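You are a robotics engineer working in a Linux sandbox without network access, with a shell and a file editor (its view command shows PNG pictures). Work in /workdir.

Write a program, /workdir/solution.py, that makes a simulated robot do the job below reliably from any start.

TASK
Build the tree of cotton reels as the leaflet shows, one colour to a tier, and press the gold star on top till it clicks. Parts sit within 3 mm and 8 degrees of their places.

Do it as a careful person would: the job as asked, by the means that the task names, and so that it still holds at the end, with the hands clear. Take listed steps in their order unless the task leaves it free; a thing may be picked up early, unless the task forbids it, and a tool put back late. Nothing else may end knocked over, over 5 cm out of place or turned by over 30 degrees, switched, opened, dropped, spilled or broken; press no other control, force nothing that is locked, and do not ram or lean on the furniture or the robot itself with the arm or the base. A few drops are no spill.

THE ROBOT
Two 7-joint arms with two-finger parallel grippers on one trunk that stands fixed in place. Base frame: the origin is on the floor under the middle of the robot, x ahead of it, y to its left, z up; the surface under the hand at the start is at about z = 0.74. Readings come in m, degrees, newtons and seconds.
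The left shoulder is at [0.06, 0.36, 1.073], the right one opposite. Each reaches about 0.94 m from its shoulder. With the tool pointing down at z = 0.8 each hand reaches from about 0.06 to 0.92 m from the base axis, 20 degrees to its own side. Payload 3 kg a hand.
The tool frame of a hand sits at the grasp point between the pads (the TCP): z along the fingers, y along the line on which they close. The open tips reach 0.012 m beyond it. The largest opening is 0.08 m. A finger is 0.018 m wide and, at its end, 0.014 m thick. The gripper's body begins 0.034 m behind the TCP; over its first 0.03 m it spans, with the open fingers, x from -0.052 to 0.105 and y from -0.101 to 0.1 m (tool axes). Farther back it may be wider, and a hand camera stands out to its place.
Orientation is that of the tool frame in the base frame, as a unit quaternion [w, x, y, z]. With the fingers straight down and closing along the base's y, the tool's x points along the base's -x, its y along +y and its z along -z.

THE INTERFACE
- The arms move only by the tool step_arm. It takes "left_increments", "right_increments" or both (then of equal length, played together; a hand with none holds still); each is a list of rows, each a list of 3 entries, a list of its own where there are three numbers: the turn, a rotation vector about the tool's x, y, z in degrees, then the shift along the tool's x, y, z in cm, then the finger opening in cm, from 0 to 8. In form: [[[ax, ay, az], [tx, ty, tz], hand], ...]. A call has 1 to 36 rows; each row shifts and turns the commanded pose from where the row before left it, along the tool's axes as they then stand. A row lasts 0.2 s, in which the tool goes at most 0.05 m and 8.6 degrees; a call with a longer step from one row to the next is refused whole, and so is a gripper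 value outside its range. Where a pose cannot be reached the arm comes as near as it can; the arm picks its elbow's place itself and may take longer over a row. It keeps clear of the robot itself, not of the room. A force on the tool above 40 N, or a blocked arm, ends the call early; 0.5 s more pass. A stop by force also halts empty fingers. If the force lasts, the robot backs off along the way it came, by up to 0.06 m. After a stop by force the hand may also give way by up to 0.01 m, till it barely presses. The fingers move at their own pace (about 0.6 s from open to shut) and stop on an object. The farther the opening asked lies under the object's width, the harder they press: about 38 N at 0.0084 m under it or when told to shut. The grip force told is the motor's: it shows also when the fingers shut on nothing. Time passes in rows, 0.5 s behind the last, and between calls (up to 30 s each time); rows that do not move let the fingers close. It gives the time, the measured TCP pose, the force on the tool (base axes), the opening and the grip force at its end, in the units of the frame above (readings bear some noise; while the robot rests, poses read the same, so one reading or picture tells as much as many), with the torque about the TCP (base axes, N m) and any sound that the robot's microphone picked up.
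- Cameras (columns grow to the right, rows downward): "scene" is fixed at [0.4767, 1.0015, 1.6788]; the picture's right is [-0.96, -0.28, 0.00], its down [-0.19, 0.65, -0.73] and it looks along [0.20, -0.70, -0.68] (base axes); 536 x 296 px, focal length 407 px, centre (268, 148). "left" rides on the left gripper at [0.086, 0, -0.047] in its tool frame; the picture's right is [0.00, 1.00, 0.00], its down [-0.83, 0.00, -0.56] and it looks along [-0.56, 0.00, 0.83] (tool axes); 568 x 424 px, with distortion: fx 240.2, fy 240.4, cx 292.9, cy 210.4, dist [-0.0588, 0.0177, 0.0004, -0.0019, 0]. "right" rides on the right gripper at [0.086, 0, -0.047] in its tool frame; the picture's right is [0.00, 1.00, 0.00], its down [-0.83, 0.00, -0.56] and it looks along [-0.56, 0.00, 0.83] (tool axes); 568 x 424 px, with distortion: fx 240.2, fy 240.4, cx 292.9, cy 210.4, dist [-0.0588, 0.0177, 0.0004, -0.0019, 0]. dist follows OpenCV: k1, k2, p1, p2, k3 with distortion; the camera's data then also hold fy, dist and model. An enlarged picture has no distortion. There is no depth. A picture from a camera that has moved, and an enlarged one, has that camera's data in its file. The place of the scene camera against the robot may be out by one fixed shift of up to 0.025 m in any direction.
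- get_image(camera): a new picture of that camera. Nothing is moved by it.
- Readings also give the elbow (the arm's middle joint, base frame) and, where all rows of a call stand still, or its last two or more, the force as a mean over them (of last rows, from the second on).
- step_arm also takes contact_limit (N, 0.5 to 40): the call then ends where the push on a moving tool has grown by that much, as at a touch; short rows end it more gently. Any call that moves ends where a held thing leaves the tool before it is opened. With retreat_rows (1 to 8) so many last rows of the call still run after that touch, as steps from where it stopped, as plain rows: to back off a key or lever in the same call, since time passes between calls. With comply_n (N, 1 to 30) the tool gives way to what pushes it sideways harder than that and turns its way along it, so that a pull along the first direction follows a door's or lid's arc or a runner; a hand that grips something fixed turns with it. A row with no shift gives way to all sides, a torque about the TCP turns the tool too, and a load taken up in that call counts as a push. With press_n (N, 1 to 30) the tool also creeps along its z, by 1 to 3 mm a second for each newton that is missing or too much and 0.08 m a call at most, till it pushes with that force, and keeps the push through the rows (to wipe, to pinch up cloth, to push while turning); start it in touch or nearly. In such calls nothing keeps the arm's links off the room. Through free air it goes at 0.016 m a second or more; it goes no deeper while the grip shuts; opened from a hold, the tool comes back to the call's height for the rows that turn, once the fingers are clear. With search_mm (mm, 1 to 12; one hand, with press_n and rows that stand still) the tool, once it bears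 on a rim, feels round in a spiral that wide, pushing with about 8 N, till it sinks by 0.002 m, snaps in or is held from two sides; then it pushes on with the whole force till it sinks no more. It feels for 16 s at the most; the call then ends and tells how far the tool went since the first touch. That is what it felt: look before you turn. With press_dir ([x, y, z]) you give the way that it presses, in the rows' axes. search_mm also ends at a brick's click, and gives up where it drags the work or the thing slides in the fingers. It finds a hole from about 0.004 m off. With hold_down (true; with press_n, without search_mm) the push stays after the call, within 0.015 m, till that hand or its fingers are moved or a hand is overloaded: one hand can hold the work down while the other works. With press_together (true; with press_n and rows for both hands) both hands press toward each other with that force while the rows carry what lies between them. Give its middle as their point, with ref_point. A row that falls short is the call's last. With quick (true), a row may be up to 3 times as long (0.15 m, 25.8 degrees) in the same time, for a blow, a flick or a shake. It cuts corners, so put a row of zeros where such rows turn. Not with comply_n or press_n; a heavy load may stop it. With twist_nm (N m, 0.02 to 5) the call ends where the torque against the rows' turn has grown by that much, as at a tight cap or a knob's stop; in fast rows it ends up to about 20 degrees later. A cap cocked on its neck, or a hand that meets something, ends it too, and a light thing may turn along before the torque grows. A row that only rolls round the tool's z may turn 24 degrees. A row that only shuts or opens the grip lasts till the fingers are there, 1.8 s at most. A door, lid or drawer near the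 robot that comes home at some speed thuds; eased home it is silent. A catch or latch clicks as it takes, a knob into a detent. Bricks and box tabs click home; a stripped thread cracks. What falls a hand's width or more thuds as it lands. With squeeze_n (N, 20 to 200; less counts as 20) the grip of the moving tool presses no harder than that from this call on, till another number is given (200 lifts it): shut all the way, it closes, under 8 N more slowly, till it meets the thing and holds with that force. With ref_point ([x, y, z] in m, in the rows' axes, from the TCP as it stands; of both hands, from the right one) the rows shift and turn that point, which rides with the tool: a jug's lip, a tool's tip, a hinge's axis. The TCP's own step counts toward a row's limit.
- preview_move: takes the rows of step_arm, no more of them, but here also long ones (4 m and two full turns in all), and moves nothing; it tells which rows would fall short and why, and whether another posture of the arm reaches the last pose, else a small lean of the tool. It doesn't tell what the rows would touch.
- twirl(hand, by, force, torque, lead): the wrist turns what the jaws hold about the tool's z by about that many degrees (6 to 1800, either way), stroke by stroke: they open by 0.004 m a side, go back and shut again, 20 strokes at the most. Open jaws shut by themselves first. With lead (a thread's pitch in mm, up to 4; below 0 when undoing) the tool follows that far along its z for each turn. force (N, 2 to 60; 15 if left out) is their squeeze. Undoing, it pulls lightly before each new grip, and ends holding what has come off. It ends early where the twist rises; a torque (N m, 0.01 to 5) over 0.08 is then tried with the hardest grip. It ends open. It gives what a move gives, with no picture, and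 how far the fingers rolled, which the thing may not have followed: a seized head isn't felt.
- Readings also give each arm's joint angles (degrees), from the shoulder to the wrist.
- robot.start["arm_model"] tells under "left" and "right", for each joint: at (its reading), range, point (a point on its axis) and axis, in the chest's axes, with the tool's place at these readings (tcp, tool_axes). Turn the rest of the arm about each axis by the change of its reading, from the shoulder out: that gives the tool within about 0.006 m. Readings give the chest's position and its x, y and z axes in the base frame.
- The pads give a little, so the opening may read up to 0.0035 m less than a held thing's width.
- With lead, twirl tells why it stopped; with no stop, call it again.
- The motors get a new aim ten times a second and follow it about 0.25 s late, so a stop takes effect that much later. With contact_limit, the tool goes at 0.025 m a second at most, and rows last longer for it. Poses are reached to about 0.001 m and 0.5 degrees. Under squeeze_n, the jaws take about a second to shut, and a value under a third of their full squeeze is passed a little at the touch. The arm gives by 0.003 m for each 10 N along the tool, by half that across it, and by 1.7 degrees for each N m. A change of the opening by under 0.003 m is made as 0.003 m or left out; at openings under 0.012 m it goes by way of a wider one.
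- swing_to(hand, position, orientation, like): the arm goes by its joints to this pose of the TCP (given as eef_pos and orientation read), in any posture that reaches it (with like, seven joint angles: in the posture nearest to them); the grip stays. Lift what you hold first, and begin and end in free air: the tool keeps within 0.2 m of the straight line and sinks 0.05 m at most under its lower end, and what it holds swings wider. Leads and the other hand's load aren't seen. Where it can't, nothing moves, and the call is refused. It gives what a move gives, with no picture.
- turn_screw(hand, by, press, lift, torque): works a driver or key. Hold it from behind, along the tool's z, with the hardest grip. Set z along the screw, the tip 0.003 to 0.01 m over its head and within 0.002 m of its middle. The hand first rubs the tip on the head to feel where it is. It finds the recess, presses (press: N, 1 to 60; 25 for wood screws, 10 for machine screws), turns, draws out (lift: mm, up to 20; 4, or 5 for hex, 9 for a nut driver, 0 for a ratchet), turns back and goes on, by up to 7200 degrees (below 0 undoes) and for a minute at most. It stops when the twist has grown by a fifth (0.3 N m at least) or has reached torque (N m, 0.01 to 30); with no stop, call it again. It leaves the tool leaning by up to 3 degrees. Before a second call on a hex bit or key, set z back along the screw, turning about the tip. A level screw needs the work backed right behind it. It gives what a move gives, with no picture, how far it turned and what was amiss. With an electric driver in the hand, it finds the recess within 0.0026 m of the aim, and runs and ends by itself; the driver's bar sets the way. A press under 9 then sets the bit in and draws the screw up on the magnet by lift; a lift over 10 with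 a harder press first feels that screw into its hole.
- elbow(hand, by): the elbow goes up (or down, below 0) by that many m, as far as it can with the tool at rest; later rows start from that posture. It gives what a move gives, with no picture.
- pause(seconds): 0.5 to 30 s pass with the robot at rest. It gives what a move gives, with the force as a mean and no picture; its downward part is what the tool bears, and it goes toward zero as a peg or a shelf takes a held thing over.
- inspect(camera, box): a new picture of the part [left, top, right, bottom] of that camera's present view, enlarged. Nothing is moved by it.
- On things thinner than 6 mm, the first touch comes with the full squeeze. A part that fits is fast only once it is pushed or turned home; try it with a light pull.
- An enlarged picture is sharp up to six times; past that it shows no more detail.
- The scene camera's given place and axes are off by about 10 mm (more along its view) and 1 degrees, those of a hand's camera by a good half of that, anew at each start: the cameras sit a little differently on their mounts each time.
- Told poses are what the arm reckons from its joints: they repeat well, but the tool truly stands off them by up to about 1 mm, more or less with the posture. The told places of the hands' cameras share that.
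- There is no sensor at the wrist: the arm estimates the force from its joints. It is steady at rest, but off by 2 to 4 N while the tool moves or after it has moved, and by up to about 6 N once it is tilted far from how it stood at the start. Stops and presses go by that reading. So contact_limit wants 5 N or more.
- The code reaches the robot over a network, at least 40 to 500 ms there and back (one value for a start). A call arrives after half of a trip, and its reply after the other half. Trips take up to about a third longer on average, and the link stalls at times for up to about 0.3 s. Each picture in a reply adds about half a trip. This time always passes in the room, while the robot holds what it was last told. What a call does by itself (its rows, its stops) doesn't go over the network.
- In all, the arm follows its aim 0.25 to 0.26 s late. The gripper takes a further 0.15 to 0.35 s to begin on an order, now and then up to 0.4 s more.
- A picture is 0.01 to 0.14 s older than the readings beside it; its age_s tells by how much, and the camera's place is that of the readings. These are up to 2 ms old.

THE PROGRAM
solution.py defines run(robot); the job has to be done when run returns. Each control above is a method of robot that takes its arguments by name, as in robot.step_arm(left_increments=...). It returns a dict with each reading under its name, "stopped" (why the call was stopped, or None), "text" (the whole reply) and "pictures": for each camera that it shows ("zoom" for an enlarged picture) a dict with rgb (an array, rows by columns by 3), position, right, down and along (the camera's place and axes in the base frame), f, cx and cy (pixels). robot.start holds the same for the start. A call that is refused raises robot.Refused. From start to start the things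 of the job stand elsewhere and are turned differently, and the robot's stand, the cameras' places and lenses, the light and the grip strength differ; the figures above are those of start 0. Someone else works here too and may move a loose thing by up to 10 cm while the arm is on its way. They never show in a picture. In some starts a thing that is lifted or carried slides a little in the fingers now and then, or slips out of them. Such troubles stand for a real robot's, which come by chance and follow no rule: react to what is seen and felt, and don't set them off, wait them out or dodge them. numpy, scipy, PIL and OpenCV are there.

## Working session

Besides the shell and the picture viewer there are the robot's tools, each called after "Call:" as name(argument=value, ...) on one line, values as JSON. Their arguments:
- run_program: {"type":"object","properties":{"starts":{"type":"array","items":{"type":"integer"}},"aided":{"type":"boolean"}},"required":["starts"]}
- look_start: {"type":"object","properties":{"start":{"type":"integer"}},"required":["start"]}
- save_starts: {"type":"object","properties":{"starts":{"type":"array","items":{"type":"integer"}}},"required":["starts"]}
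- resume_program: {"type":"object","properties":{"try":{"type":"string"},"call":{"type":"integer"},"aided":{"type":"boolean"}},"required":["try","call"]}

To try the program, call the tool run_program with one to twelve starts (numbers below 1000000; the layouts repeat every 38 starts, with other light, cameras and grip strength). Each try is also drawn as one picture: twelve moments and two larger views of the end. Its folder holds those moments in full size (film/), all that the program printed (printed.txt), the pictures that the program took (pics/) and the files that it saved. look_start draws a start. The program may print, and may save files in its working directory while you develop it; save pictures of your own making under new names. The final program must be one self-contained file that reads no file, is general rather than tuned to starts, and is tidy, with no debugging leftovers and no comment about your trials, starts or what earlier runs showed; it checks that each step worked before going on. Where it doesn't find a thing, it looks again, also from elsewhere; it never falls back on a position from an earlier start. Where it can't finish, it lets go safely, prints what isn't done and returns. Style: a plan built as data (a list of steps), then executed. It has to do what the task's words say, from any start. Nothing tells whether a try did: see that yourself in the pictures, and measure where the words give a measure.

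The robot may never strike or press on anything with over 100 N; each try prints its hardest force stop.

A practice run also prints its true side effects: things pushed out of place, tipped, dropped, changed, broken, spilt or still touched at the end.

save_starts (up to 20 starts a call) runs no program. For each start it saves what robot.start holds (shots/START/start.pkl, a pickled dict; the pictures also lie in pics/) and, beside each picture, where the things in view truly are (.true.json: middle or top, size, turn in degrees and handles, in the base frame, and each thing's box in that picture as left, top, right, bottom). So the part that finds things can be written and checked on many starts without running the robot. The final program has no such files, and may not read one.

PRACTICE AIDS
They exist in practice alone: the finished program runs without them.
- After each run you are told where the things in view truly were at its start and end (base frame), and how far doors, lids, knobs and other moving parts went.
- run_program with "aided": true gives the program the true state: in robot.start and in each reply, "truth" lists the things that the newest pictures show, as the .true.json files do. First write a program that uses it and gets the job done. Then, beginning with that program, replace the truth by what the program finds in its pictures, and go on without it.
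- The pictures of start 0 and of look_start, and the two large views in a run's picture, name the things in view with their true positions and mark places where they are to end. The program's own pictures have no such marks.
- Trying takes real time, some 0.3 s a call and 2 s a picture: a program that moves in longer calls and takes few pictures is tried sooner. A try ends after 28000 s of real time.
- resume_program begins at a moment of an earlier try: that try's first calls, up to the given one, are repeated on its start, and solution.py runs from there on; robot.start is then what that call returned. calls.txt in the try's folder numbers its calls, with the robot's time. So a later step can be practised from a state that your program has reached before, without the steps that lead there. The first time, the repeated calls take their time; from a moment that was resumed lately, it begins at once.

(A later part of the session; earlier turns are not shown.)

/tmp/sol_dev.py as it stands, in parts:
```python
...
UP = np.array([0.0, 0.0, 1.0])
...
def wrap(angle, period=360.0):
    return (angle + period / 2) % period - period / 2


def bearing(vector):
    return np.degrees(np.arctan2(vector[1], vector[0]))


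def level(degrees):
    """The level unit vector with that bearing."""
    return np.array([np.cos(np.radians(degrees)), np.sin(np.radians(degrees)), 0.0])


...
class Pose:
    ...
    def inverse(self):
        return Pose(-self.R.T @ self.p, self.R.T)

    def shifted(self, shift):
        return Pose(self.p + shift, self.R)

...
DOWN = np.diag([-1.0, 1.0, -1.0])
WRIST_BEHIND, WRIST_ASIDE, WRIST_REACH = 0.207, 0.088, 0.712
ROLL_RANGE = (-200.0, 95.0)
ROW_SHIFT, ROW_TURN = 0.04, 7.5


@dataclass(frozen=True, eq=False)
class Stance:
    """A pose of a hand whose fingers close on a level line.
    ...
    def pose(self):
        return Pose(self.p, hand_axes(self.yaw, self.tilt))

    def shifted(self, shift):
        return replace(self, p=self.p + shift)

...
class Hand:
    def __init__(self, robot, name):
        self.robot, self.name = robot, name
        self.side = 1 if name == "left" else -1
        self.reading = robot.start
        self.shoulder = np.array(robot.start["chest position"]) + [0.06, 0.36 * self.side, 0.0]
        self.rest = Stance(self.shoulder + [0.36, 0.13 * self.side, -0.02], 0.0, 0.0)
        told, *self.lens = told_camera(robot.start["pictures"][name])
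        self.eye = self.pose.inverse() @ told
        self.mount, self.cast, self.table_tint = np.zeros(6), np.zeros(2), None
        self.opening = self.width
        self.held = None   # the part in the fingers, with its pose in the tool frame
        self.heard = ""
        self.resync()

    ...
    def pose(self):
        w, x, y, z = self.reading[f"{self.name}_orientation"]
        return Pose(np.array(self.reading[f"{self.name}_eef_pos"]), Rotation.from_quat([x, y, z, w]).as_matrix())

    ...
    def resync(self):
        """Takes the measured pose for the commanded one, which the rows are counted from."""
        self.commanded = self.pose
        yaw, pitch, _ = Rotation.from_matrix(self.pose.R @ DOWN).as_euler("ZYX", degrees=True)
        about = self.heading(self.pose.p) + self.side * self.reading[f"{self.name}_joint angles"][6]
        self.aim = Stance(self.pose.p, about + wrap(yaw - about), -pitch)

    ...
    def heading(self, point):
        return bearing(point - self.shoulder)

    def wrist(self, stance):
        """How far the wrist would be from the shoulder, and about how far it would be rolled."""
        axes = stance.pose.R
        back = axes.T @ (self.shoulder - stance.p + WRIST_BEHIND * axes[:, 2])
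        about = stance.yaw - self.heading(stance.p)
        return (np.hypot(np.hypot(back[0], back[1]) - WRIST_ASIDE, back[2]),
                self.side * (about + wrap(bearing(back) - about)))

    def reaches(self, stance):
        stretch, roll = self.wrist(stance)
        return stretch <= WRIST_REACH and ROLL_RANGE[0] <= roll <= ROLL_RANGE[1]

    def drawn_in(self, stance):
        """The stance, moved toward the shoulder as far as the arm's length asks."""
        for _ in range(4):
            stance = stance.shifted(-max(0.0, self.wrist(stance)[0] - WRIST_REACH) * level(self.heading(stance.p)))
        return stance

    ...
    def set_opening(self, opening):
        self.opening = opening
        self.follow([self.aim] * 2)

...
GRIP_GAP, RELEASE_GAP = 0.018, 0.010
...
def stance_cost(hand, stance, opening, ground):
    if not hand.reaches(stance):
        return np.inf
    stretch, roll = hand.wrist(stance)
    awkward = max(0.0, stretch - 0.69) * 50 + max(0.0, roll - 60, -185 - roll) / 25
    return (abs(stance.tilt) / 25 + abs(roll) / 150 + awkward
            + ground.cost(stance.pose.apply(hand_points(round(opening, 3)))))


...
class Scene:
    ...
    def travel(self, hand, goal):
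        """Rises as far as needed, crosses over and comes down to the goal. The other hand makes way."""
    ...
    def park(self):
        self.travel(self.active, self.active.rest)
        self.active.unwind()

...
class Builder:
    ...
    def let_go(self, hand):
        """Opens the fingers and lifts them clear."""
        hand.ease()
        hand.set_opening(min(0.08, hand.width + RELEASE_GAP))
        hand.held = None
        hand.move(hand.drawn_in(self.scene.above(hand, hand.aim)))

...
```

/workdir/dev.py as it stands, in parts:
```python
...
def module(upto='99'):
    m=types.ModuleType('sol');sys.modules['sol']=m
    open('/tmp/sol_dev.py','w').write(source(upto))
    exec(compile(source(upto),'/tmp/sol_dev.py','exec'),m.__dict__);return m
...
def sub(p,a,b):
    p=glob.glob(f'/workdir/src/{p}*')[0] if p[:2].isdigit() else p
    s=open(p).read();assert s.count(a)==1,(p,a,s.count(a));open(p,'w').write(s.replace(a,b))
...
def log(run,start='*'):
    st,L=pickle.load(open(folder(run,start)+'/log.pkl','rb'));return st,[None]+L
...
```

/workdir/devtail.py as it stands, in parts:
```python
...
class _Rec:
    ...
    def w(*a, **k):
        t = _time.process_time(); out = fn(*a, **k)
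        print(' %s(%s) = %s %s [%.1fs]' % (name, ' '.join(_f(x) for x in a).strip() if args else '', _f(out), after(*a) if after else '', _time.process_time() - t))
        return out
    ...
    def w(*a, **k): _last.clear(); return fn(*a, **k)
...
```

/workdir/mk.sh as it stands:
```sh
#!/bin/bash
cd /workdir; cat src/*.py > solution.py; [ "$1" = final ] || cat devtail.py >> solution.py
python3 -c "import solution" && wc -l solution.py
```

View /workdir/v/a.png

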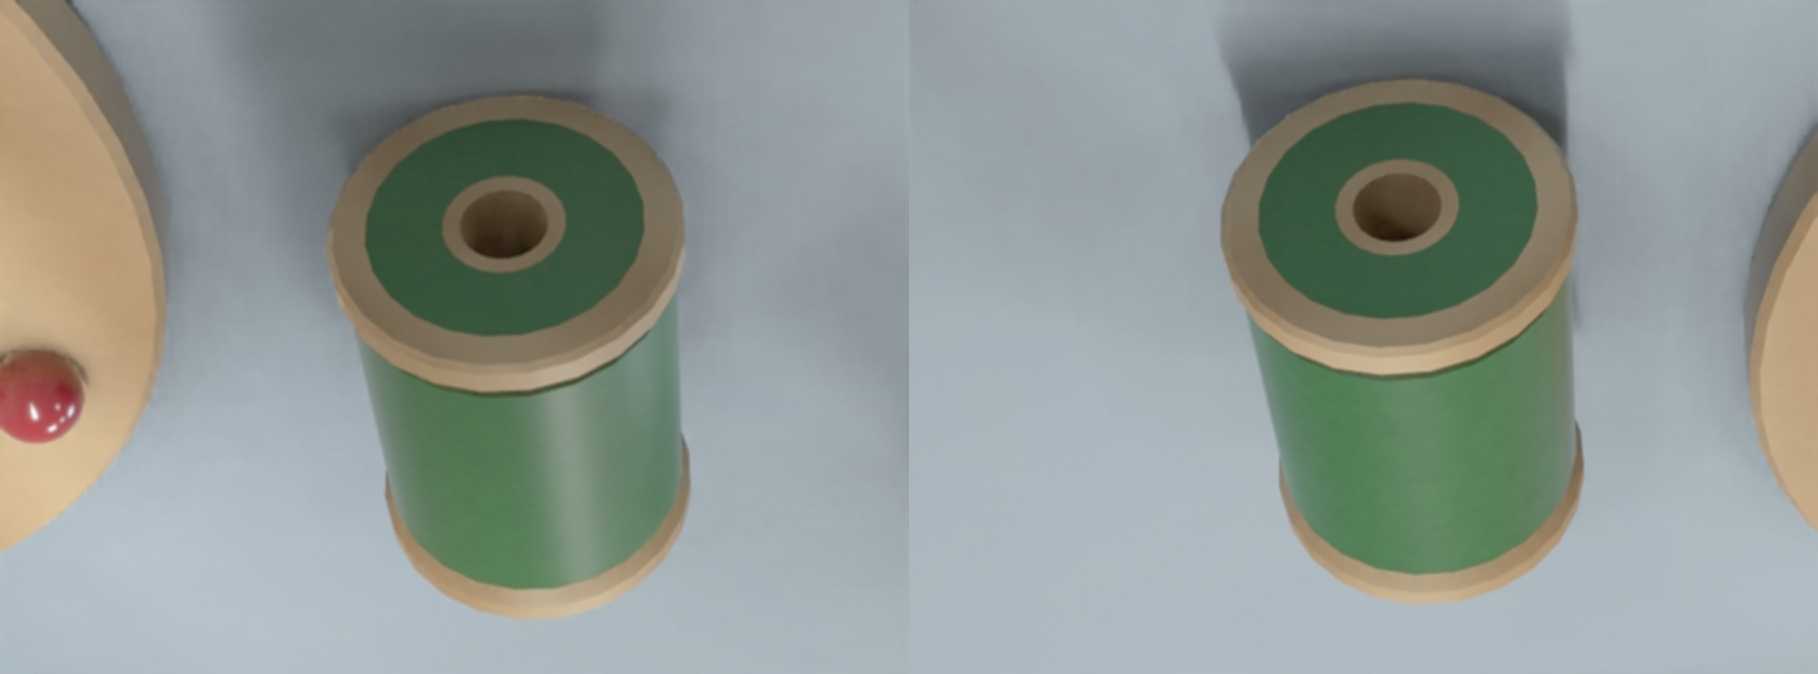

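```bash
cd /workdir && cat > e2.py <<'E'
from dev import sub
sub('50','''WRIST_BEHIND, WRIST_ASIDE, WRIST_REACH = 0.207, 0.088, 0.712
ROLL_RANGE = (-200.0, 95.0)
''','''UPPER_ARM, FOREARM, FOREARM_CRANK = 0.327, 0.393, 12.0
WRIST_BEHIND, WRIST_ASIDE, WRIST_REACH = 0.207, 0.088, 0.712
ROLL_RANGE, LEAST_BEND = (-200.0, 95.0), 3.0
''')
sub('50','''        """How far the wrist would be from the shoulder, and about how far it would be rolled."""
        axes = stance.pose.R
        back = axes.T @ (self.shoulder - stance.p + WRIST_BEHIND * axes[:, 2])
        about = stance.yaw - self.heading(stance.p)
        return (np.hypot(np.hypot(back[0], back[1]) - WRIST_ASIDE, back[2]),
                self.side * (about + wrap(bearing(back) - about)))

    def reaches(self, stance):
        stretch, roll = self.wrist(stance)
        return stretch <= WRIST_REACH and ROLL_RANGE[0] <= roll <= ROLL_RANGE[1]
''','''        """How far the wrist would be from the shoulder, and about how far it would be rolled and bent."""
        axes = stance.pose.R
        to_wrist = stance.p - WRIST_BEHIND * axes[:, 2] - self.shoulder
        across = axes[:, :2] @ (to_wrist @ axes[:, :2])
        to_wrist = to_wrist - WRIST_ASIDE * across / np.linalg.norm(across)
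        stretch = np.linalg.norm(to_wrist)
        at_wrist = np.arccos(min(1.0, (stretch ** 2 + FOREARM ** 2 - UPPER_ARM ** 2) / (2 * stretch * FOREARM)))
        slope = np.arcsin(-to_wrist[2] / stretch) + at_wrist + np.radians(FOREARM_CRANK)
        outward = level(bearing(to_wrist))
        forearm = np.cos(slope) * outward - np.sin(slope) * UP
        about = stance.yaw - self.heading(stance.p)
        roll = self.side * (about + wrap(bearing(-forearm @ axes) - about))
        inward, aside = -axes[:, 2] @ (np.sin(slope) * outward + np.cos(slope) * UP), np.cross(outward, UP) @ axes[:, 2]
        return stretch, roll, np.degrees(inward + abs(aside) / 2)

    def reaches(self, stance):
        stretch, roll, bend = self.wrist(stance)
        return stretch <= WRIST_REACH and ROLL_RANGE[0] <= roll <= ROLL_RANGE[1] and bend >= LEAST_BEND
''')
sub('60','''    stretch, roll = hand.wrist(stance)
    awkward = max(0.0, stretch - 0.69) * 50 + max(0.0, roll - 60, -185 - roll) / 25
''','''    stretch, roll, bend = hand.wrist(stance)
    awkward = max(0.0, stretch - 0.69) * 50 + max(0.0, roll - 60, -185 - roll) / 25 + max(0.0, 15 - bend) / 10
''')
sub('50','''        self.opening = self.width
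''','''        self.opening = min(self.width, WIDEST)
''')
sub('50','''ROW_SHIFT, ROW_TURN = 0.04, 7.5
''','''ROW_SHIFT, ROW_TURN = 0.04, 7.5
WIDEST = 0.08
''')
sub('50','''        self.opening = opening
        self.follow''','''        self.opening = min(opening, WIDEST)
        self.follow''')
sub('80','hand.set_opening(min(0.08, hand.width + RELEASE_GAP))','hand.set_opening(hand.width + RELEASE_GAP)')
E
python3 e2.py; cat > t14.py <<'E'
from dev import *
S=module()
class R: pass
rows=[]
for run,s in ((11,0),(12,2)):
    st,L=log(run,s);r=R();r.start=st
    H={n:S.Hand(r,n) for n in ('left','right')}
    for e in L:
        if e and e[0]=='step_arm':
            n='left' if 'left_increments' in e[1] else 'right';h=H[n];h.reading=e[2];h.resync()
            q=e[2][n+'_joint angles'];w=h.wrist(h.aim)
            rows.append((h.aim.tilt,h.aim.yaw,w[0],w[1],q[6],w[2],q[5],q[4]))
rows=np.array(rows);np.set_printoptions(precision=2,suppress=True,linewidth=200)
d=rows[:,3]-rows[:,4];print(np.percentile(np.abs(d),[50,90,99,100]))
seen=set()
for r in rows:
    k=(round(r[0]/5),round(r[1]/20),round(r[6]/20))
    if abs(r[0])>12 and k not in seen: seen.add(k);print(r)
E
python3 t14.py
```

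```text
[ 5.8  15.64 37.58 67.24]
[-20.04   0.24   0.67   5.83   7.2   58.3   88.2   -0.3 ]
[-15.02 -19.05   0.69   0.11   2.7   56.99  84.    -5.9 ]
[ 14.92 -19.03   0.49   0.21   5.2   21.87  22.6   -7.3 ]
[15.22 34.84  0.6  -0.02  3.7  31.83 34.   -6.5 ]
[-15.17   0.02   0.68  20.14  24.6   59.47  84.2   -3.6 ]
[-20.17 -18.37   0.56  -0.01   4.5   53.38  68.9   -6.6 ]
[-19.92  -3.28   0.53   0.02   0.6   52.26  65.7   -0.8 ]
[-20.15 -29.53   0.62   0.26   3.2   55.41  75.2   -4.8 ]
[-19.93 -35.11   0.66   0.2    3.3   56.5   80.2   -5.6 ]
[-20.18  24.32   0.59  -0.26  -2.7   54.6   72.2    3.7 ]
[ -34.86  195.06    0.7  -163.54 -155.7    22.92   24.4   -31.3 ]
[ -34.69  180.4     0.67 -100.15 -104.     41.93   43.4   -40.  ]
[-35.02 179.82   0.49 -52.52 -84.8    7.74  11.   -64.9 ]
[-35.02 179.87   0.51 -35.14 -72.8    1.5    4.5  -71.2 ]
[-19.9   31.93   0.66  -0.09  -4.9   56.49  80.8    9.  ]
[-15.1  -19.22   0.7    0.02   4.8   57.03  96.2  -12.  ]
[ 22.02 -44.79   0.69 -20.69  -5.8   34.38  35.8  -22.5 ]
[  22.16 -104.84    0.65 -105.52  -83.7    58.74   65.7   -16.  ]
[ -34.95  163.65    0.69 -117.9  -133.4    30.04   25.8   -11.2 ]
[ -27.5   195.34    0.7  -168.09 -152.3    30.75   38.7   -51.8 ]
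[ -27.46  194.96    0.7  -167.45 -152.5    31.18   38.7   -51.4 ]
[ -27.44  174.25    0.66 -113.21 -106.     42.94   51.2   -56.  ]
[ -27.66  174.34    0.69 -117.45 -110.8    43.94   51.3   -55.4 ]
[ 15.   -44.82   0.69 -15.58  -3.8   39.68  43.4  -21.7 ]
[  14.85 -105.07    0.65 -100.38  -82.4    57.08   65.3   -17.  ]
[-20.06  14.15   0.7   -0.27   6.2   57.34  90.9  -16.1 ]
```

```bash
cd /workdir && cat > s2.py <<'E'
def script(builder, robot):
    sc = builder.scene; h = sc.active
    h.held = None; h.set_opening(0.05); res = []
    for spot in ((0.60, 0.36), (0.72, 0.33), (0.62, 0.05), (0.70, -0.08), (0.85, 0.3)):
        sc.park()
        sc.travel(h, h.drawn_in(Stance(np.array([*spot, 0.90]), h.heading(np.array([*spot, 0])), 0.0)))
        for yaw in range(-210, 121, 30):
            for tilt in (-55, -42, -25, 22, 33):
                over = Stance(np.array([*spot, 0.85]), yaw, tilt); low = over.shifted(-0.075 * UP)
                w = h.wrist(low)
                if w[0] > 0.73: continue
                way = [Stance(h.aim.p + s * (over.p - h.aim.p), h.aim.yaw + s * (yaw - h.aim.yaw), s * tilt) for s in np.linspace(0, 1, 9)[1:]] + [low]
                rows, at = [], h.commanded
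                for s in way:
                    step, at = at.inverse() @ s.pose, s.pose
                    rows.append([Rotation.from_matrix(step.R).as_rotvec(degrees=True).tolist(), (100 * step.p).tolist(), 5])
                out = robot.r.preview_move(left_increments=rows)
                res.append((spot, yaw, tilt, w, h.wrist(over), out['text']))
    _pickle.dump(res, open('prev.pkl', 'wb'))
    print(res[0][-1], res[-1][-1], list(out))
    return False
E
python3 resume.py 12 4 168 s2.py
```

```text
1499 solution.py
step 5 tree 5 loose 13 held ['green reel', None] step_arm stopped in row 4 (left hand): the held thing left the tool; the commanded pose is now the measured one
```

Call:
resume_program(try="runs/012_start4", call=168)

```text
start 4: the program ran to its end; ended at 328 s after 255 calls; force stops 0; side effects: none; picture: runs/014_start4/film.png
truly, at the start (base frame, m): tree base middle [0.747, 0.12, 0.779], turned -90.0 degrees; green cotton reel middle [0.612, 0.411, 0.762], turned -58.0 degrees; green cotton reel middle [0.616, 0.33, 0.762], turned -29.0 degrees; green cotton reel middle [0.587, 0.206, 0.762], turned 22.0 degrees; green cotton reel middle [0.672, 0.416, 0.762], turned 48.0 degrees; green cotton reel middle [0.714, 0.343, 0.762], turned 95.0 degrees; green cotton reel middle [0.715, 0.258, 0.762], turned 144.0 degrees; green cotton reel middle [0.737, 0.406, 0.762], turned 168.0 degrees; large round tier middle [0.839, 0.33, 0.772], turned -81.0 degrees; red cotton reel middle [0.604, -0.183, 0.762], turned -118.0 degrees; red cotton reel middle [0.617, -0.107, 0.762], turned -88.0 degrees; red cotton reel middle [0.611, -0.006, 0.762], turned -70.0 degrees; red cotton reel middle [0.671, -0.184, 0.762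], turned -1.0 degrees; red cotton reel middle [0.676, -0.114, 0.762], turned 1.0 degrees; small round tier middle [0.881, -0.035, 0.772], turned -75.0 degrees; white cotton reel middle [0.751, -0.067, 0.762], turned 75.0 degrees
truly, at the end (base frame, m): tree base middle [0.745, 0.12, 0.779], turned -90.0 degrees; green cotton reel middle [0.612, 0.411, 0.762], turned -58.0 degrees; green cotton reel middle [0.761, 0.194, 0.784], turned -30.0 degrees; green cotton reel middle [0.813, 0.088, 0.784], turned -8.0 degrees; green cotton reel middle [0.672, 0.416, 0.762], turned 48.0 degrees; green cotton reel middle [0.762, 0.046, 0.784], turned 65.0 degrees; green cotton reel middle [0.813, 0.153, 0.784], turned -127.0 degrees; green cotton reel middle [0.732, 0.354, 0.756], turned 176.0 degrees; large round tier middle [0.839, 0.33, 0.772], turned -81.0 degrees; red cotton reel middle [0.604, -0.183, 0.762], turned -118.0 degrees; red cotton reel middle [0.617, -0.107, 0.762], turned -88.0 degrees; red cotton reel middle [0.611, -0.006, 0.762], turned -70.0 degrees; red cotton reel middle [0.671, -0.184, 0.762], turned -1.0 degrees; red cotton reel middle [0.676, -0.114, 0.762], turned 1.0 degrees; small round tier middle [0.881, -0.035, 0.772], turned -75.0 degrees; white cotton reel middle [0.751, -0.067, 0.762], turned 75.0 degrees
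   #1 t255.8 l rows 2  -> [0.7327, 0.3797, 0.8495] F[0.2, 2.2, -0.4] w0.0499 q[1, 37, -3, 98, 2, 44, -5] 
   #2 t259.2 l rows 14  -> [0.4202, 0.4895, 1.053] F[0.5, 1.9, -0.4] w0.0499 q[-9, -28, -10, 149, -6, 59, -15] 
   #3 t260.2 swing_to left [0.4205, 0.4903, 1.0531] q[-3.3, -28.8, -15.7, 149.2, -8.9, 59.3, -12.7] 
   #4 t263.1 l rows 11  -> [0.5998, 0.3597, 0.8998] F[-0.7, 1.3, -1.4] w0.0499 q[7, 14, -7, 129, 3, 38, -2] 
   #5 t273.5 l rows 11  -> [0.4196, 0.49, 1.0526] F[-0.4, 0.3, 0.0] w0.0499 q[-4, -29, -15, 149, -9, 59, -13] 
   #6 t274.3 swing_to left [0.4197, 0.49, 1.0527] q[-3.7, -29.0, -15.4, 149.4, -8.6, 59.1, -12.9] 
   #7 t277.7 l rows 14  -> [0.7199, 0.3295, 0.9003] F[-1.0, 1.1, -0.8] w0.0499 q[8, 31, -5, 101, 4, 48, -3] 
   #8 t288.4 l rows 14  -> [0.4197, 0.4897, 1.0528] F[-0.9, 1.7, -0.6] w0.0499 q[-2, -29, -16, 150, -10, 59, -12] 
   #9 t289.2 swing_to left [0.4197, 0.4897, 1.0529] q[-2.5, -29.3, -16.5, 149.6, -9.6, 58.9, -11.9] 
   #10 t293.3 l rows 17  -> [0.6198, 0.0498, 0.8993] F[0.2, 1.7, -1.1] w0.0499 q[23, 28, 6, 107, -4, 46, 2] 
   #11 t304.5 l rows 17  -> [0.4197, 0.4907, 1.0532] F[0.0, 1.7, -0.4] w0.0499 q[-3, -29, -16, 150, -9, 59, -12] 
   #12 t305.3 swing_to left [0.4199, 0.4905, 1.0531] q[-2.8, -29.2, -16.2, 149.4, -9.2, 59.0, -12.4] 
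   #13 t310.1 l rows 21  -> [0.7003, -0.0805, 0.9001] F[-1.1, 1.4, -1.1] w0.0499 q[30, 55, 8, 60, -7, 66, 3] 
   #14 t319.2 l rows 21  -> [0.42, 0.4903, 1.0532] F[-0.5, 1.2, -0.7] w0.0499 q[-3, -29, -16, 149, -9, 59, -13] 
   #15 t320.1 swing_to left [0.42, 0.4903, 1.0533] q[-2.9, -29.2, -16.2, 149.4, -9.1, 59.0, -12.7] 
   #16 t324.1 l rows 17  -> [0.85, 0.2996, 0.8999] F[-0.7, 2.4, -1.0] w0.0499 q[7, 60, -5, 49, 5, 70, -2] 
every row is in reach left hand would fall short: row 2, 3, 4, 5 (row 2: the arm is stretched; short by 0.003 m and 8.0 degrees; another posture of the arm reaches the last pose) ['stopped', 'text', 'left hand would fall short', 'pictures']
calls 16 cpu 1.025224707
```

```bash
cd /workdir && cat mk.sh && wc -l src/*.py && cat src/10_head.py src/20_parts.py src/30_vision.py
```

```text
#!/bin/bash
cd /workdir; cat src/*.py > solution.py; [ "$1" = final ] || cat devtail.py >> solution.py
python3 -c "import solution" && wc -l solution.py
   87 src/10_head.py
  148 src/20_parts.py
  192 src/30_vision.py
  102 src/40_search.py
  248 src/50_hand.py
  132 src/60_planning.py
  203 src/70_scene.py
  313 src/80_job.py
 1425 total
"""Builds the tree of cotton reels that the leaflet shows and presses the star on top.

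The job is a list of steps (see make_plan). Parts are found by drawing models of them into the
hand cameras' pictures and fitting the drawn edges to the seen ones. Grasps are chosen against a
model of the hand, the arm's reach and everything that stands on the table.

Lengths are in metres, angles in degrees and forces in newtons, in the robot's base frame.
"""
from collections import namedtuple
from contextlib import suppress
from dataclasses import dataclass, field, replace
from functools import cache
from itertools import islice

import cv2
import numpy as np
from scipy import ndimage
from scipy.optimize import least_squares
from scipy.spatial.transform import Rotation

UP = np.array([0.0, 0.0, 1.0])


class Trouble(Exception):
    """A move or a look did not come out as it should."""


# ---------------------------------------------------------------------------------------------
# Poses
# ---------------------------------------------------------------------------------------------

def turn(axis, degrees):
    return Rotation.from_euler(axis, degrees, degrees=True).as_matrix()


def wrap(angle, period=360.0):
    return (angle + period / 2) % period - period / 2


def bearing(vector):
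    return np.degrees(np.arctan2(vector[1], vector[0]))


def level(degrees):
    """The level unit vector with that bearing."""
    return np.array([np.cos(np.radians(degrees)), np.sin(np.radians(degrees)), 0.0])


def apart(a, b):
    """The distance between two points as seen from above."""
    return float(np.hypot(a[0] - b[0], a[1] - b[1]))


@dataclass(frozen=True, eq=False)
class Pose:
    p: np.ndarray
    R: np.ndarray = field(default_factory=lambda: np.eye(3))

    def __matmul__(self, other):
        return Pose(self.apply(other.p), self.R @ other.R)

    def apply(self, points):
        return np.asarray(points) @ self.R.T + self.p

    def inverse(self):
        return Pose(-self.R.T @ self.p, self.R.T)

    def shifted(self, shift):
        return Pose(self.p + shift, self.R)

    def nudged(self, by):
        """Shifted by by[:3] and turned by the rotation vector by[3:], both in its own axes."""
        return self @ Pose(np.asarray(by[:3]), Rotation.from_rotvec(by[3:], degrees=True).as_matrix())

    @property
    def yaw(self):
        return bearing(self.R[:, 0])

    @property
    def lean(self):
        return float(np.degrees(np.arccos(np.clip(self.R[2, 2], -1, 1))))


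def upright(x, y, z, yaw=0.0):
    return Pose(np.array([x, y, z], float), turn("z", yaw))


# ---------------------------------------------------------------------------------------------
# The parts of the kit. A part's frame lies in the middle of its underside, with z up its axis.
# ---------------------------------------------------------------------------------------------

COLOURS = ("white", "wood", "green", "red", "gold")
WHITE, WOOD, GREEN, RED, GOLD, UNKNOWN = range(6)


def circle(radius, z=0.0, count=24):
    return np.array([radius * level(360 * i / count) + z * UP for i in range(count)])


class Cylinder:
    def __init__(self, colour, radius, bottom, top, at=(0.0, 0.0)):
        self.colour, self.radius, self.bottom, self.top = colour, radius, bottom, top
        self.at = np.array([at[0], at[1], 0.0])
        self.corners = self.at + np.vstack([circle(1.01 * radius, z) for z in (bottom, top)])

    def span(self, origin, rays):
        """How far along each ray it enters and leaves the solid."""
        near, far = round_span((origin - self.at)[:2], rays[..., :2], self.radius)
        low, high = (self.bottom - origin[2]) / rays[..., 2], (self.top - origin[2]) / rays[..., 2]
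        return np.maximum(near, np.minimum(low, high)), np.minimum(far, np.maximum(low, high))


class Ball:
    def __init__(self, colour, radius, at):
        self.colour, self.radius, self.at = colour, radius, at
        self.corners = at + np.vstack([circle(1.1 * radius, z, 8) for z in (-radius, radius)])

    def span(self, origin, rays):
        return round_span(origin - self.at, rays, self.radius)


class Prism:
    """A convex outline of (y, z) points, drawn out along x."""

    def __init__(self, colour, outline, half_depth):
        self.colour = colour
        flat = np.insert(np.array(outline, float), 0, 0.0, axis=1)
        normals = np.cross(np.roll(flat, -1, axis=0) - flat, [1, 0, 0])
        normals *= np.sign(np.sum(normals * (flat - flat.mean(axis=0)), axis=1))[:, None]
        self.normals = np.vstack([normals, [[1, 0, 0], [-1, 0, 0]]])
        self.limits = np.r_[np.sum(normals * flat, axis=1), half_depth, half_depth]
        self.corners = np.vstack([flat + [side * half_depth, 0, 0] for side in (-1, 1)])

    def span(self, origin, rays):
        rate = rays @ self.normals.T
        far = (self.limits - self.normals @ origin) / rate
        return np.where(rate < 0, far, -np.inf).max(axis=-1), np.where(rate > 0, far, np.inf).min(axis=-1)


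def round_span(origin, rays, radius):
    a, b = np.sum(rays * rays, axis=-1), rays @ origin
    root = np.sqrt(b * b - a * (origin @ origin - radius * radius))
    return (-b - root) / a, (-b + root) / a


@dataclass(frozen=True, eq=False)
class Shape:
    name: str
    solids: tuple
    radius: float = 0.0
    height: float = 0.0
    grip_width: float = 0.0
    grip_heights: tuple = ()   # where the pads may take it, the best first
    period: float = 0.0        # the turn after which it looks the same; 0 for a reel
    deck: float = 0.0          # the height of the face on which reels stand
    pegs: tuple = ()
    beads: tuple = ()


REEL_RADIUS, REEL_HEIGHT = 0.016, 0.044
PEG_RADIUS, PEG_HEIGHT = 0.0032, 0.018
POST_RADIUS, POST_HEIGHT = 0.010, 0.045
SPIGOT_RADIUS, SPIGOT_HEIGHT = 0.005, 0.012
BEAD_RADIUS, BEAD_HEIGHT = 0.0045, 0.0035
THREAD_RADIUS, LABEL_INNER, LABEL_OUTER = 0.01525, 0.0056, 0.0125


def reel_shape(colour):
    film = 0.00002
    return Shape(f"{COLOURS[colour]} reel", (
        Cylinder(WOOD, THREAD_RADIUS - film, 0.0, REEL_HEIGHT),
        Cylinder(WOOD, REEL_RADIUS, 0.0, 0.0022),
        Cylinder(WOOD, REEL_RADIUS, 0.0406, 0.0433),
        Cylinder(colour, THREAD_RADIUS, 0.0045, 0.0395),
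        Cylinder(colour, LABEL_OUTER, -film, REEL_HEIGHT + film),
        Cylinder(WOOD, LABEL_INNER, -2 * film, REEL_HEIGHT + 2 * film),
    ), REEL_RADIUS, REEL_HEIGHT, 2 * REEL_RADIUS, (0.033, 0.038))


def disc_shape(name, radius, deck, chamfer, count, peg_ring, bead_ring):
    """A round board with a post, and a ring of pegs with beads between. One peg lies along -x."""
    period = 360 / count
    pegs = tuple(peg_ring * level(180 + period * i) + deck * UP for i in range(count))
    beads = tuple(bead_ring * level(period * i) + (deck + BEAD_HEIGHT) * UP for i in range(count))
    shoulder = deck + POST_HEIGHT
    solids = (Cylinder(WOOD, radius, 0.0, deck - chamfer),
              Cylinder(WOOD, radius - chamfer, 0.0, deck),
              Cylinder(WOOD, POST_RADIUS, deck, shoulder),
              Cylinder(WOOD, SPIGOT_RADIUS, shoulder, shoulder + SPIGOT_HEIGHT),
              *(Cylinder(WOOD, PEG_RADIUS, deck, deck + PEG_HEIGHT, peg) for peg in pegs),
              *(Ball(RED, BEAD_RADIUS, bead) for bead in beads))
    return Shape(name, solids, radius, shoulder + SPIGOT_HEIGHT, 2 * POST_RADIUS,
                 (shoulder - 0.010, shoulder - 0.005), period, deck, pegs, beads)


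def star_shape(outer=0.0302, inner=0.0144, middle=0.0339):
    """A five-pointed plate that faces along x, on a neck and a round foot."""

    def point(radius, angle):
        return radius * np.sin(np.radians(angle)), middle + radius * np.cos(np.radians(angle))

    arms = [Prism(GOLD, [point(0, 0), point(inner, a - 36), point(outer, a), point(inner, a + 36)], 0.0055)
            for a in range(0, 360, 72)]
    solids = (Cylinder(GOLD, 0.0256, 0.0, 0.005), Cylinder(GOLD, 0.009, 0.005, 0.018), *arms)
    half_width, side_height = point(outer, 72)
    return Shape("star", solids, half_width, middle + outer, 2 * half_width, (side_height + 0.002,), 180.0)


REELS = {colour: reel_shape(colour) for colour in (GREEN, RED, WHITE)}
BASE = disc_shape("base", 0.098, 0.022, 0.003, 7, 0.076, 0.083)
LARGE_TIER = disc_shape("large tier", 0.075, 0.008, 0.001, 5, 0.056, 0.063)
SMALL_TIER = disc_shape("small tier", 0.055, 0.008, 0.001, 3, 0.036, 0.043)
STAR = star_shape()

# What the leaflet shows, from the bottom up: each disc, its reels, and what goes on its post.
LEAFLET = ((BASE, REELS[GREEN], LARGE_TIER), (LARGE_TIER, REELS[RED], SMALL_TIER), (SMALL_TIER, REELS[WHITE], STAR))
KIT = {shape: count for disc, reel, cover in LEAFLET for shape, count in ((reel, len(disc.pegs)), (cover, 1))}
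POST = -1


@dataclass(eq=False)
class Part:
    shape: Shape
    pose: Pose
    on: "Part | None" = None   # the disc on which it has been seated

    @property
    def corners(self):
        return self.pose.apply(np.vstack([solid.corners for solid in self.shape.solids]))

    @property
    def middle(self):
        return self.pose.apply(self.shape.height / 2 * UP)


# ---------------------------------------------------------------------------------------------
# Pictures
# ---------------------------------------------------------------------------------------------

WOOD_TINT = np.array([0.25, -0.42])


class Camera:
    def __init__(self, pose, f, centre, size):
        self.pose, self.f, self.centre, self.size = pose, f, np.array(centre), np.array(size)

    def project(self, points, pose=None):
        """The pixels at which points appear."""
        local = (pose or self.pose).inverse().apply(points)
        return local[..., :2] / np.maximum(local[..., 2:], 1e-3) * self.f + self.centre

    def rays(self, pixels):
        """The directions of pixels, scaled to go one unit along the camera's view."""
        flat = (pixels - self.centre) / self.f
        return np.concatenate([flat, np.ones_like(flat[..., :1])], axis=-1) @ self.pose.R.T

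    def on_plane(self, pixels, z):
        rays = self.rays(np.asarray(pixels, float))
        return self.pose.p + rays * (z - self.pose.p[2]) / rays[..., 2:]

    def shows(self, points, margin=0):
        pixels = self.project(points)
        return np.all((pixels >= margin) & (pixels <= self.size - 1 - margin), axis=-1)

    def scale(self, point):
        """Pixels to a metre at that point."""
        return self.f / max((point - self.pose.p) @ self.pose.R[:, 2], 0.02)

    def box(self, points, margin=0):
        """The corners of the part of the picture that holds the points."""
        pixels = self.project(points)
        low = np.clip(np.floor(pixels.min(axis=0)) - margin, 0, self.size)
        high = np.clip(np.ceil(pixels.max(axis=0)) + 1 + margin, 0, self.size)
        return low.astype(int), high.astype(int)


def told_camera(picture):
    axes = np.array([picture["right"], picture["down"], picture["along"]]).T
    pose = Pose(np.array(picture["position"]), Rotation.from_matrix(axes).as_matrix())
    return pose, picture["f"], (picture["cx"] - 0.5, picture["cy"] - 0.5), picture["rgb"].shape[1::-1]


class View(Camera):
    """An enlarged picture, its camera, and how much of each colour of the kit each pixel has."""

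    def __init__(self, picture, mount=np.zeros(6), cast=np.zeros(2)):
        super().__init__(*told_camera(picture))
        self.told, self.pose = self.pose, self.pose.nudged(mount)
        self.smooth = cv2.GaussianBlur(picture["rgb"].astype(np.float32), (0, 0), 0.7)
        log = np.log(self.smooth + 3)
        self.tint = log[..., ::2] - log[..., 1:2] - cast.astype(np.float32)
        self.shares = colour_shares(self.tint[..., 0], self.tint[..., 1])


def colour_shares(red_by_green, blue_by_green):
    def rises(value, at, width):
        return np.clip((value - at) / width + 0.5, 0, 1)

    red = rises(red_by_green + 0.5 * blue_by_green, 0.45, 0.5) * rises(red_by_green, 0.3, 0.2)
    green = rises(-red_by_green - 0.6 * blue_by_green, 0.45, 0.6) * rises(-red_by_green, -0.05, 0.3)
    warm = rises(red_by_green - blue_by_green, 0.35, 0.4) * (1 - red) * (1 - green)
    yellow = warm * rises(-blue_by_green, 0.85, 0.4)
    gold = (warm + yellow) / 2   # where it mirrors the table, gold looks like wood
    return np.stack([np.clip(1 - red - green - warm, 0, 1), warm - yellow, green, red, gold])


def sample(image, pixels):
    pixels = pixels.astype(np.float32)
    return cv2.remap(image, pixels[..., 0], pixels[..., 1], cv2.INTER_LINEAR)


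Drawing = namedtuple("Drawing", "low colour owner depth")


def draw(view, parts, low, high):
    """Ray-casts the parts into a window of the view: each pixel's colour, part number and depth."""
    pixels = np.stack(np.meshgrid(np.arange(low[0], high[0]), np.arange(low[1], high[1])), axis=-1)
    rays = view.rays(pixels)
    depth = np.full(pixels.shape[:2], np.inf)
    colour, owner = np.full(depth.shape, WHITE), np.full(depth.shape, -1)
    with np.errstate(invalid="ignore", divide="ignore"):
        for number, part in enumerate(parts):
            origin = part.pose.inverse().apply(view.pose.p)
            for solid in part.shape.solids:
                a, b = (np.clip(corner, low, high) - low for corner in view.box(part.pose.apply(solid.corners)))
                if np.any(a == b):
                    continue
                window = np.s_[a[1]:b[1], a[0]:b[0]]
                near, far = solid.span(origin, rays[window] @ part.pose.R)
                hit = (near < far) & (near > 0) & (near < depth[window])
                depth[window][hit], colour[window][hit], owner[window][hit] = near[hit], solid.colour, number
    return Drawing(low, colour, owner, depth)


Edges = namedtuple("Edges", "points normals colours")


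def model_edges(view, part, others, most=220):
    """Points on the part, in its frame, where a patch of one of its colours ends in this view."""
    low, high = view.box(part.corners, margin=4)
    found = [Edges(np.zeros((0, 3)), np.zeros((0, 2)), np.zeros(0, int))]
    if np.any(high - low < 6):
        return found[0]
    drawn = draw(view, [part, *others], low, high)
    for colour in {solid.colour for solid in part.shape.solids}:
        patch = drawn.colour == colour
        slope = np.gradient(cv2.GaussianBlur(patch.astype(np.float32), (0, 0), 1.2))
        pixels, depths, normals = [], [], []
        for step in ((0, 1), (1, 0)):
            ay, ax = np.nonzero(np.diff(patch, axis=step[0]))
            by, bx = ay + step[1], ax + step[0]
            in_front = drawn.depth[ay, ax] < drawn.depth[by, bx]
            owner = np.where(in_front, drawn.owner[ay, ax], drawn.owner[by, bx])
            normal = -np.c_[slope[1][ay, ax] + slope[1][by, bx], slope[0][ay, ax] + slope[0][by, bx]]
            length = np.linalg.norm(normal, axis=1)
            keep = (owner == 0) & (length > 0.3) & (drawn.colour[ay, ax] != UNKNOWN) & (drawn.colour[by, bx] != UNKNOWN)
            pixels.append(np.c_[ax + bx, ay + by][keep] / 2 + low)
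            depths.append(np.minimum(drawn.depth[ay, ax], drawn.depth[by, bx])[keep])
            normals.append(normal[keep] / length[keep, None])
        pixels, depths, normals = (np.concatenate(each) for each in (pixels, depths, normals))
        chosen = np.random.default_rng(0).permutation(len(pixels))[:most]
        points = view.pose.p + view.rays(pixels[chosen]) * depths[chosen, None]
        found.append(Edges(part.pose.inverse().apply(points), normals[chosen], np.full(len(chosen), colour)))
    return Edges(*(np.concatenate(each) for each in zip(*found)))


def match_edges(view, pose, edges, reach, close):
    """Looks across each edge, up to reach pixels, for its colour's end: the pixels, and which were found.

    The colour tells which edge is meant; the steepest change close to that tells just where it is.
    """
    pixels = view.project(pose.apply(edges.points))
    side = round(3 + 2 * close)
    steps = np.arange(-int(2 * reach) - side, int(2 * reach) + side + 1) / 2
    across = pixels[:, None] + edges.normals[:, None] * steps[:, None]
    profile = np.zeros(across.shape[:2], np.float32)
    for colour in np.unique(edges.colours):
        profile[edges.colours == colour] = sample(view.shares[colour], across[edges.colours == colour])
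    fall = ndimage.correlate1d(profile, np.r_[np.ones(side), 0, -np.ones(side)] / side, axis=1, mode="nearest")
    ends = (fall >= ndimage.maximum_filter1d(fall, 3, axis=1)) & (fall > 0.2) & (np.abs(steps) <= reach)
    rough = steps[np.argmax(ends * fall * (1 - 0.5 * np.abs(steps) / reach), axis=1)]

    change = np.linalg.norm(np.gradient(sample(view.smooth, across), axis=1), axis=2)
    weighted = change * np.exp(-0.5 * ((steps - rough[:, None]) / (1.2 * close)) ** 2)
    weighted = (weighted / (weighted.max(axis=1, keepdims=True) + 1e-6)) ** 6 + 1e-9
    offset = weighted @ steps / weighted.sum(axis=1)
    return pixels + edges.normals * offset[:, None], ends.any(axis=1) & view.shows(pose.apply(edges.points), 2)


def edge_gaps(view, pose, edges, seen, camera=None):
    """By how many pixels each edge of a part at that pose misses the edge that was seen."""
    return np.sum((view.project(pose.apply(edges.points), camera) - seen) * edges.normals, axis=1)


Fit = namedtuple("Fit", "pose score edges seen")


def fit(view, part, others, freedom, reach=0.004, pivot=None):
    """Moves a part's model onto its picture. The score is the share of its edges that then match.

    freedom tells how far it may well be off: along and about the axes of pivot (its own pose).
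    """
    pivot = pivot or part.pose
    rest, freedom = pivot.inverse() @ part.pose, np.array(freedom, float)
    scale = view.scale(part.pose.p)
    close = max(1.0, 0.0004 * scale)
    change, pose = np.zeros(6), part.pose
    for number, share in enumerate((1.0, 1.0, 0.7, 0.4, 0.2, 0.0, 0.0)):
        if number % 2 == 0:
            edges = model_edges(view, replace(part, pose=pose), others)
            if len(edges.points) < 12:
                return Fit(pose, 0.0, None, None)
        span = max(2 * close, share * reach * scale)
        seen, found = match_edges(view, pose, edges, span, close)
        for _ in range(4):
            trials = [change] + [change + 1e-3 * unit for unit in np.eye(6)]
            gaps, *moved = (edge_gaps(view, pivot.nudged(trial * freedom) @ rest, edges, seen)[found] for trial in trials)
            slopes = (np.array(moved) - gaps) * 1e3
            weights = 0.1 / close ** 2 / (1 + (gaps / (0.3 * span)) ** 2)
            change = change - np.linalg.solve(slopes * weights @ slopes.T + np.eye(6), slopes @ (weights * gaps) + change)
        pose = pivot.nudged(change * freedom) @ rest
    good = found & (np.abs(edge_gaps(view, pose, edges, seen)) < close)
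    shares = [(good[edges.colours == colour].sum() + 1) / (np.sum(edges.colours == colour) + 3)
              for colour in np.unique(edges.colours)]
    return Fit(pose, float(np.exp(np.mean(np.log(shares)))), Edges(*(each[good] for each in edges)), seen[good])
```

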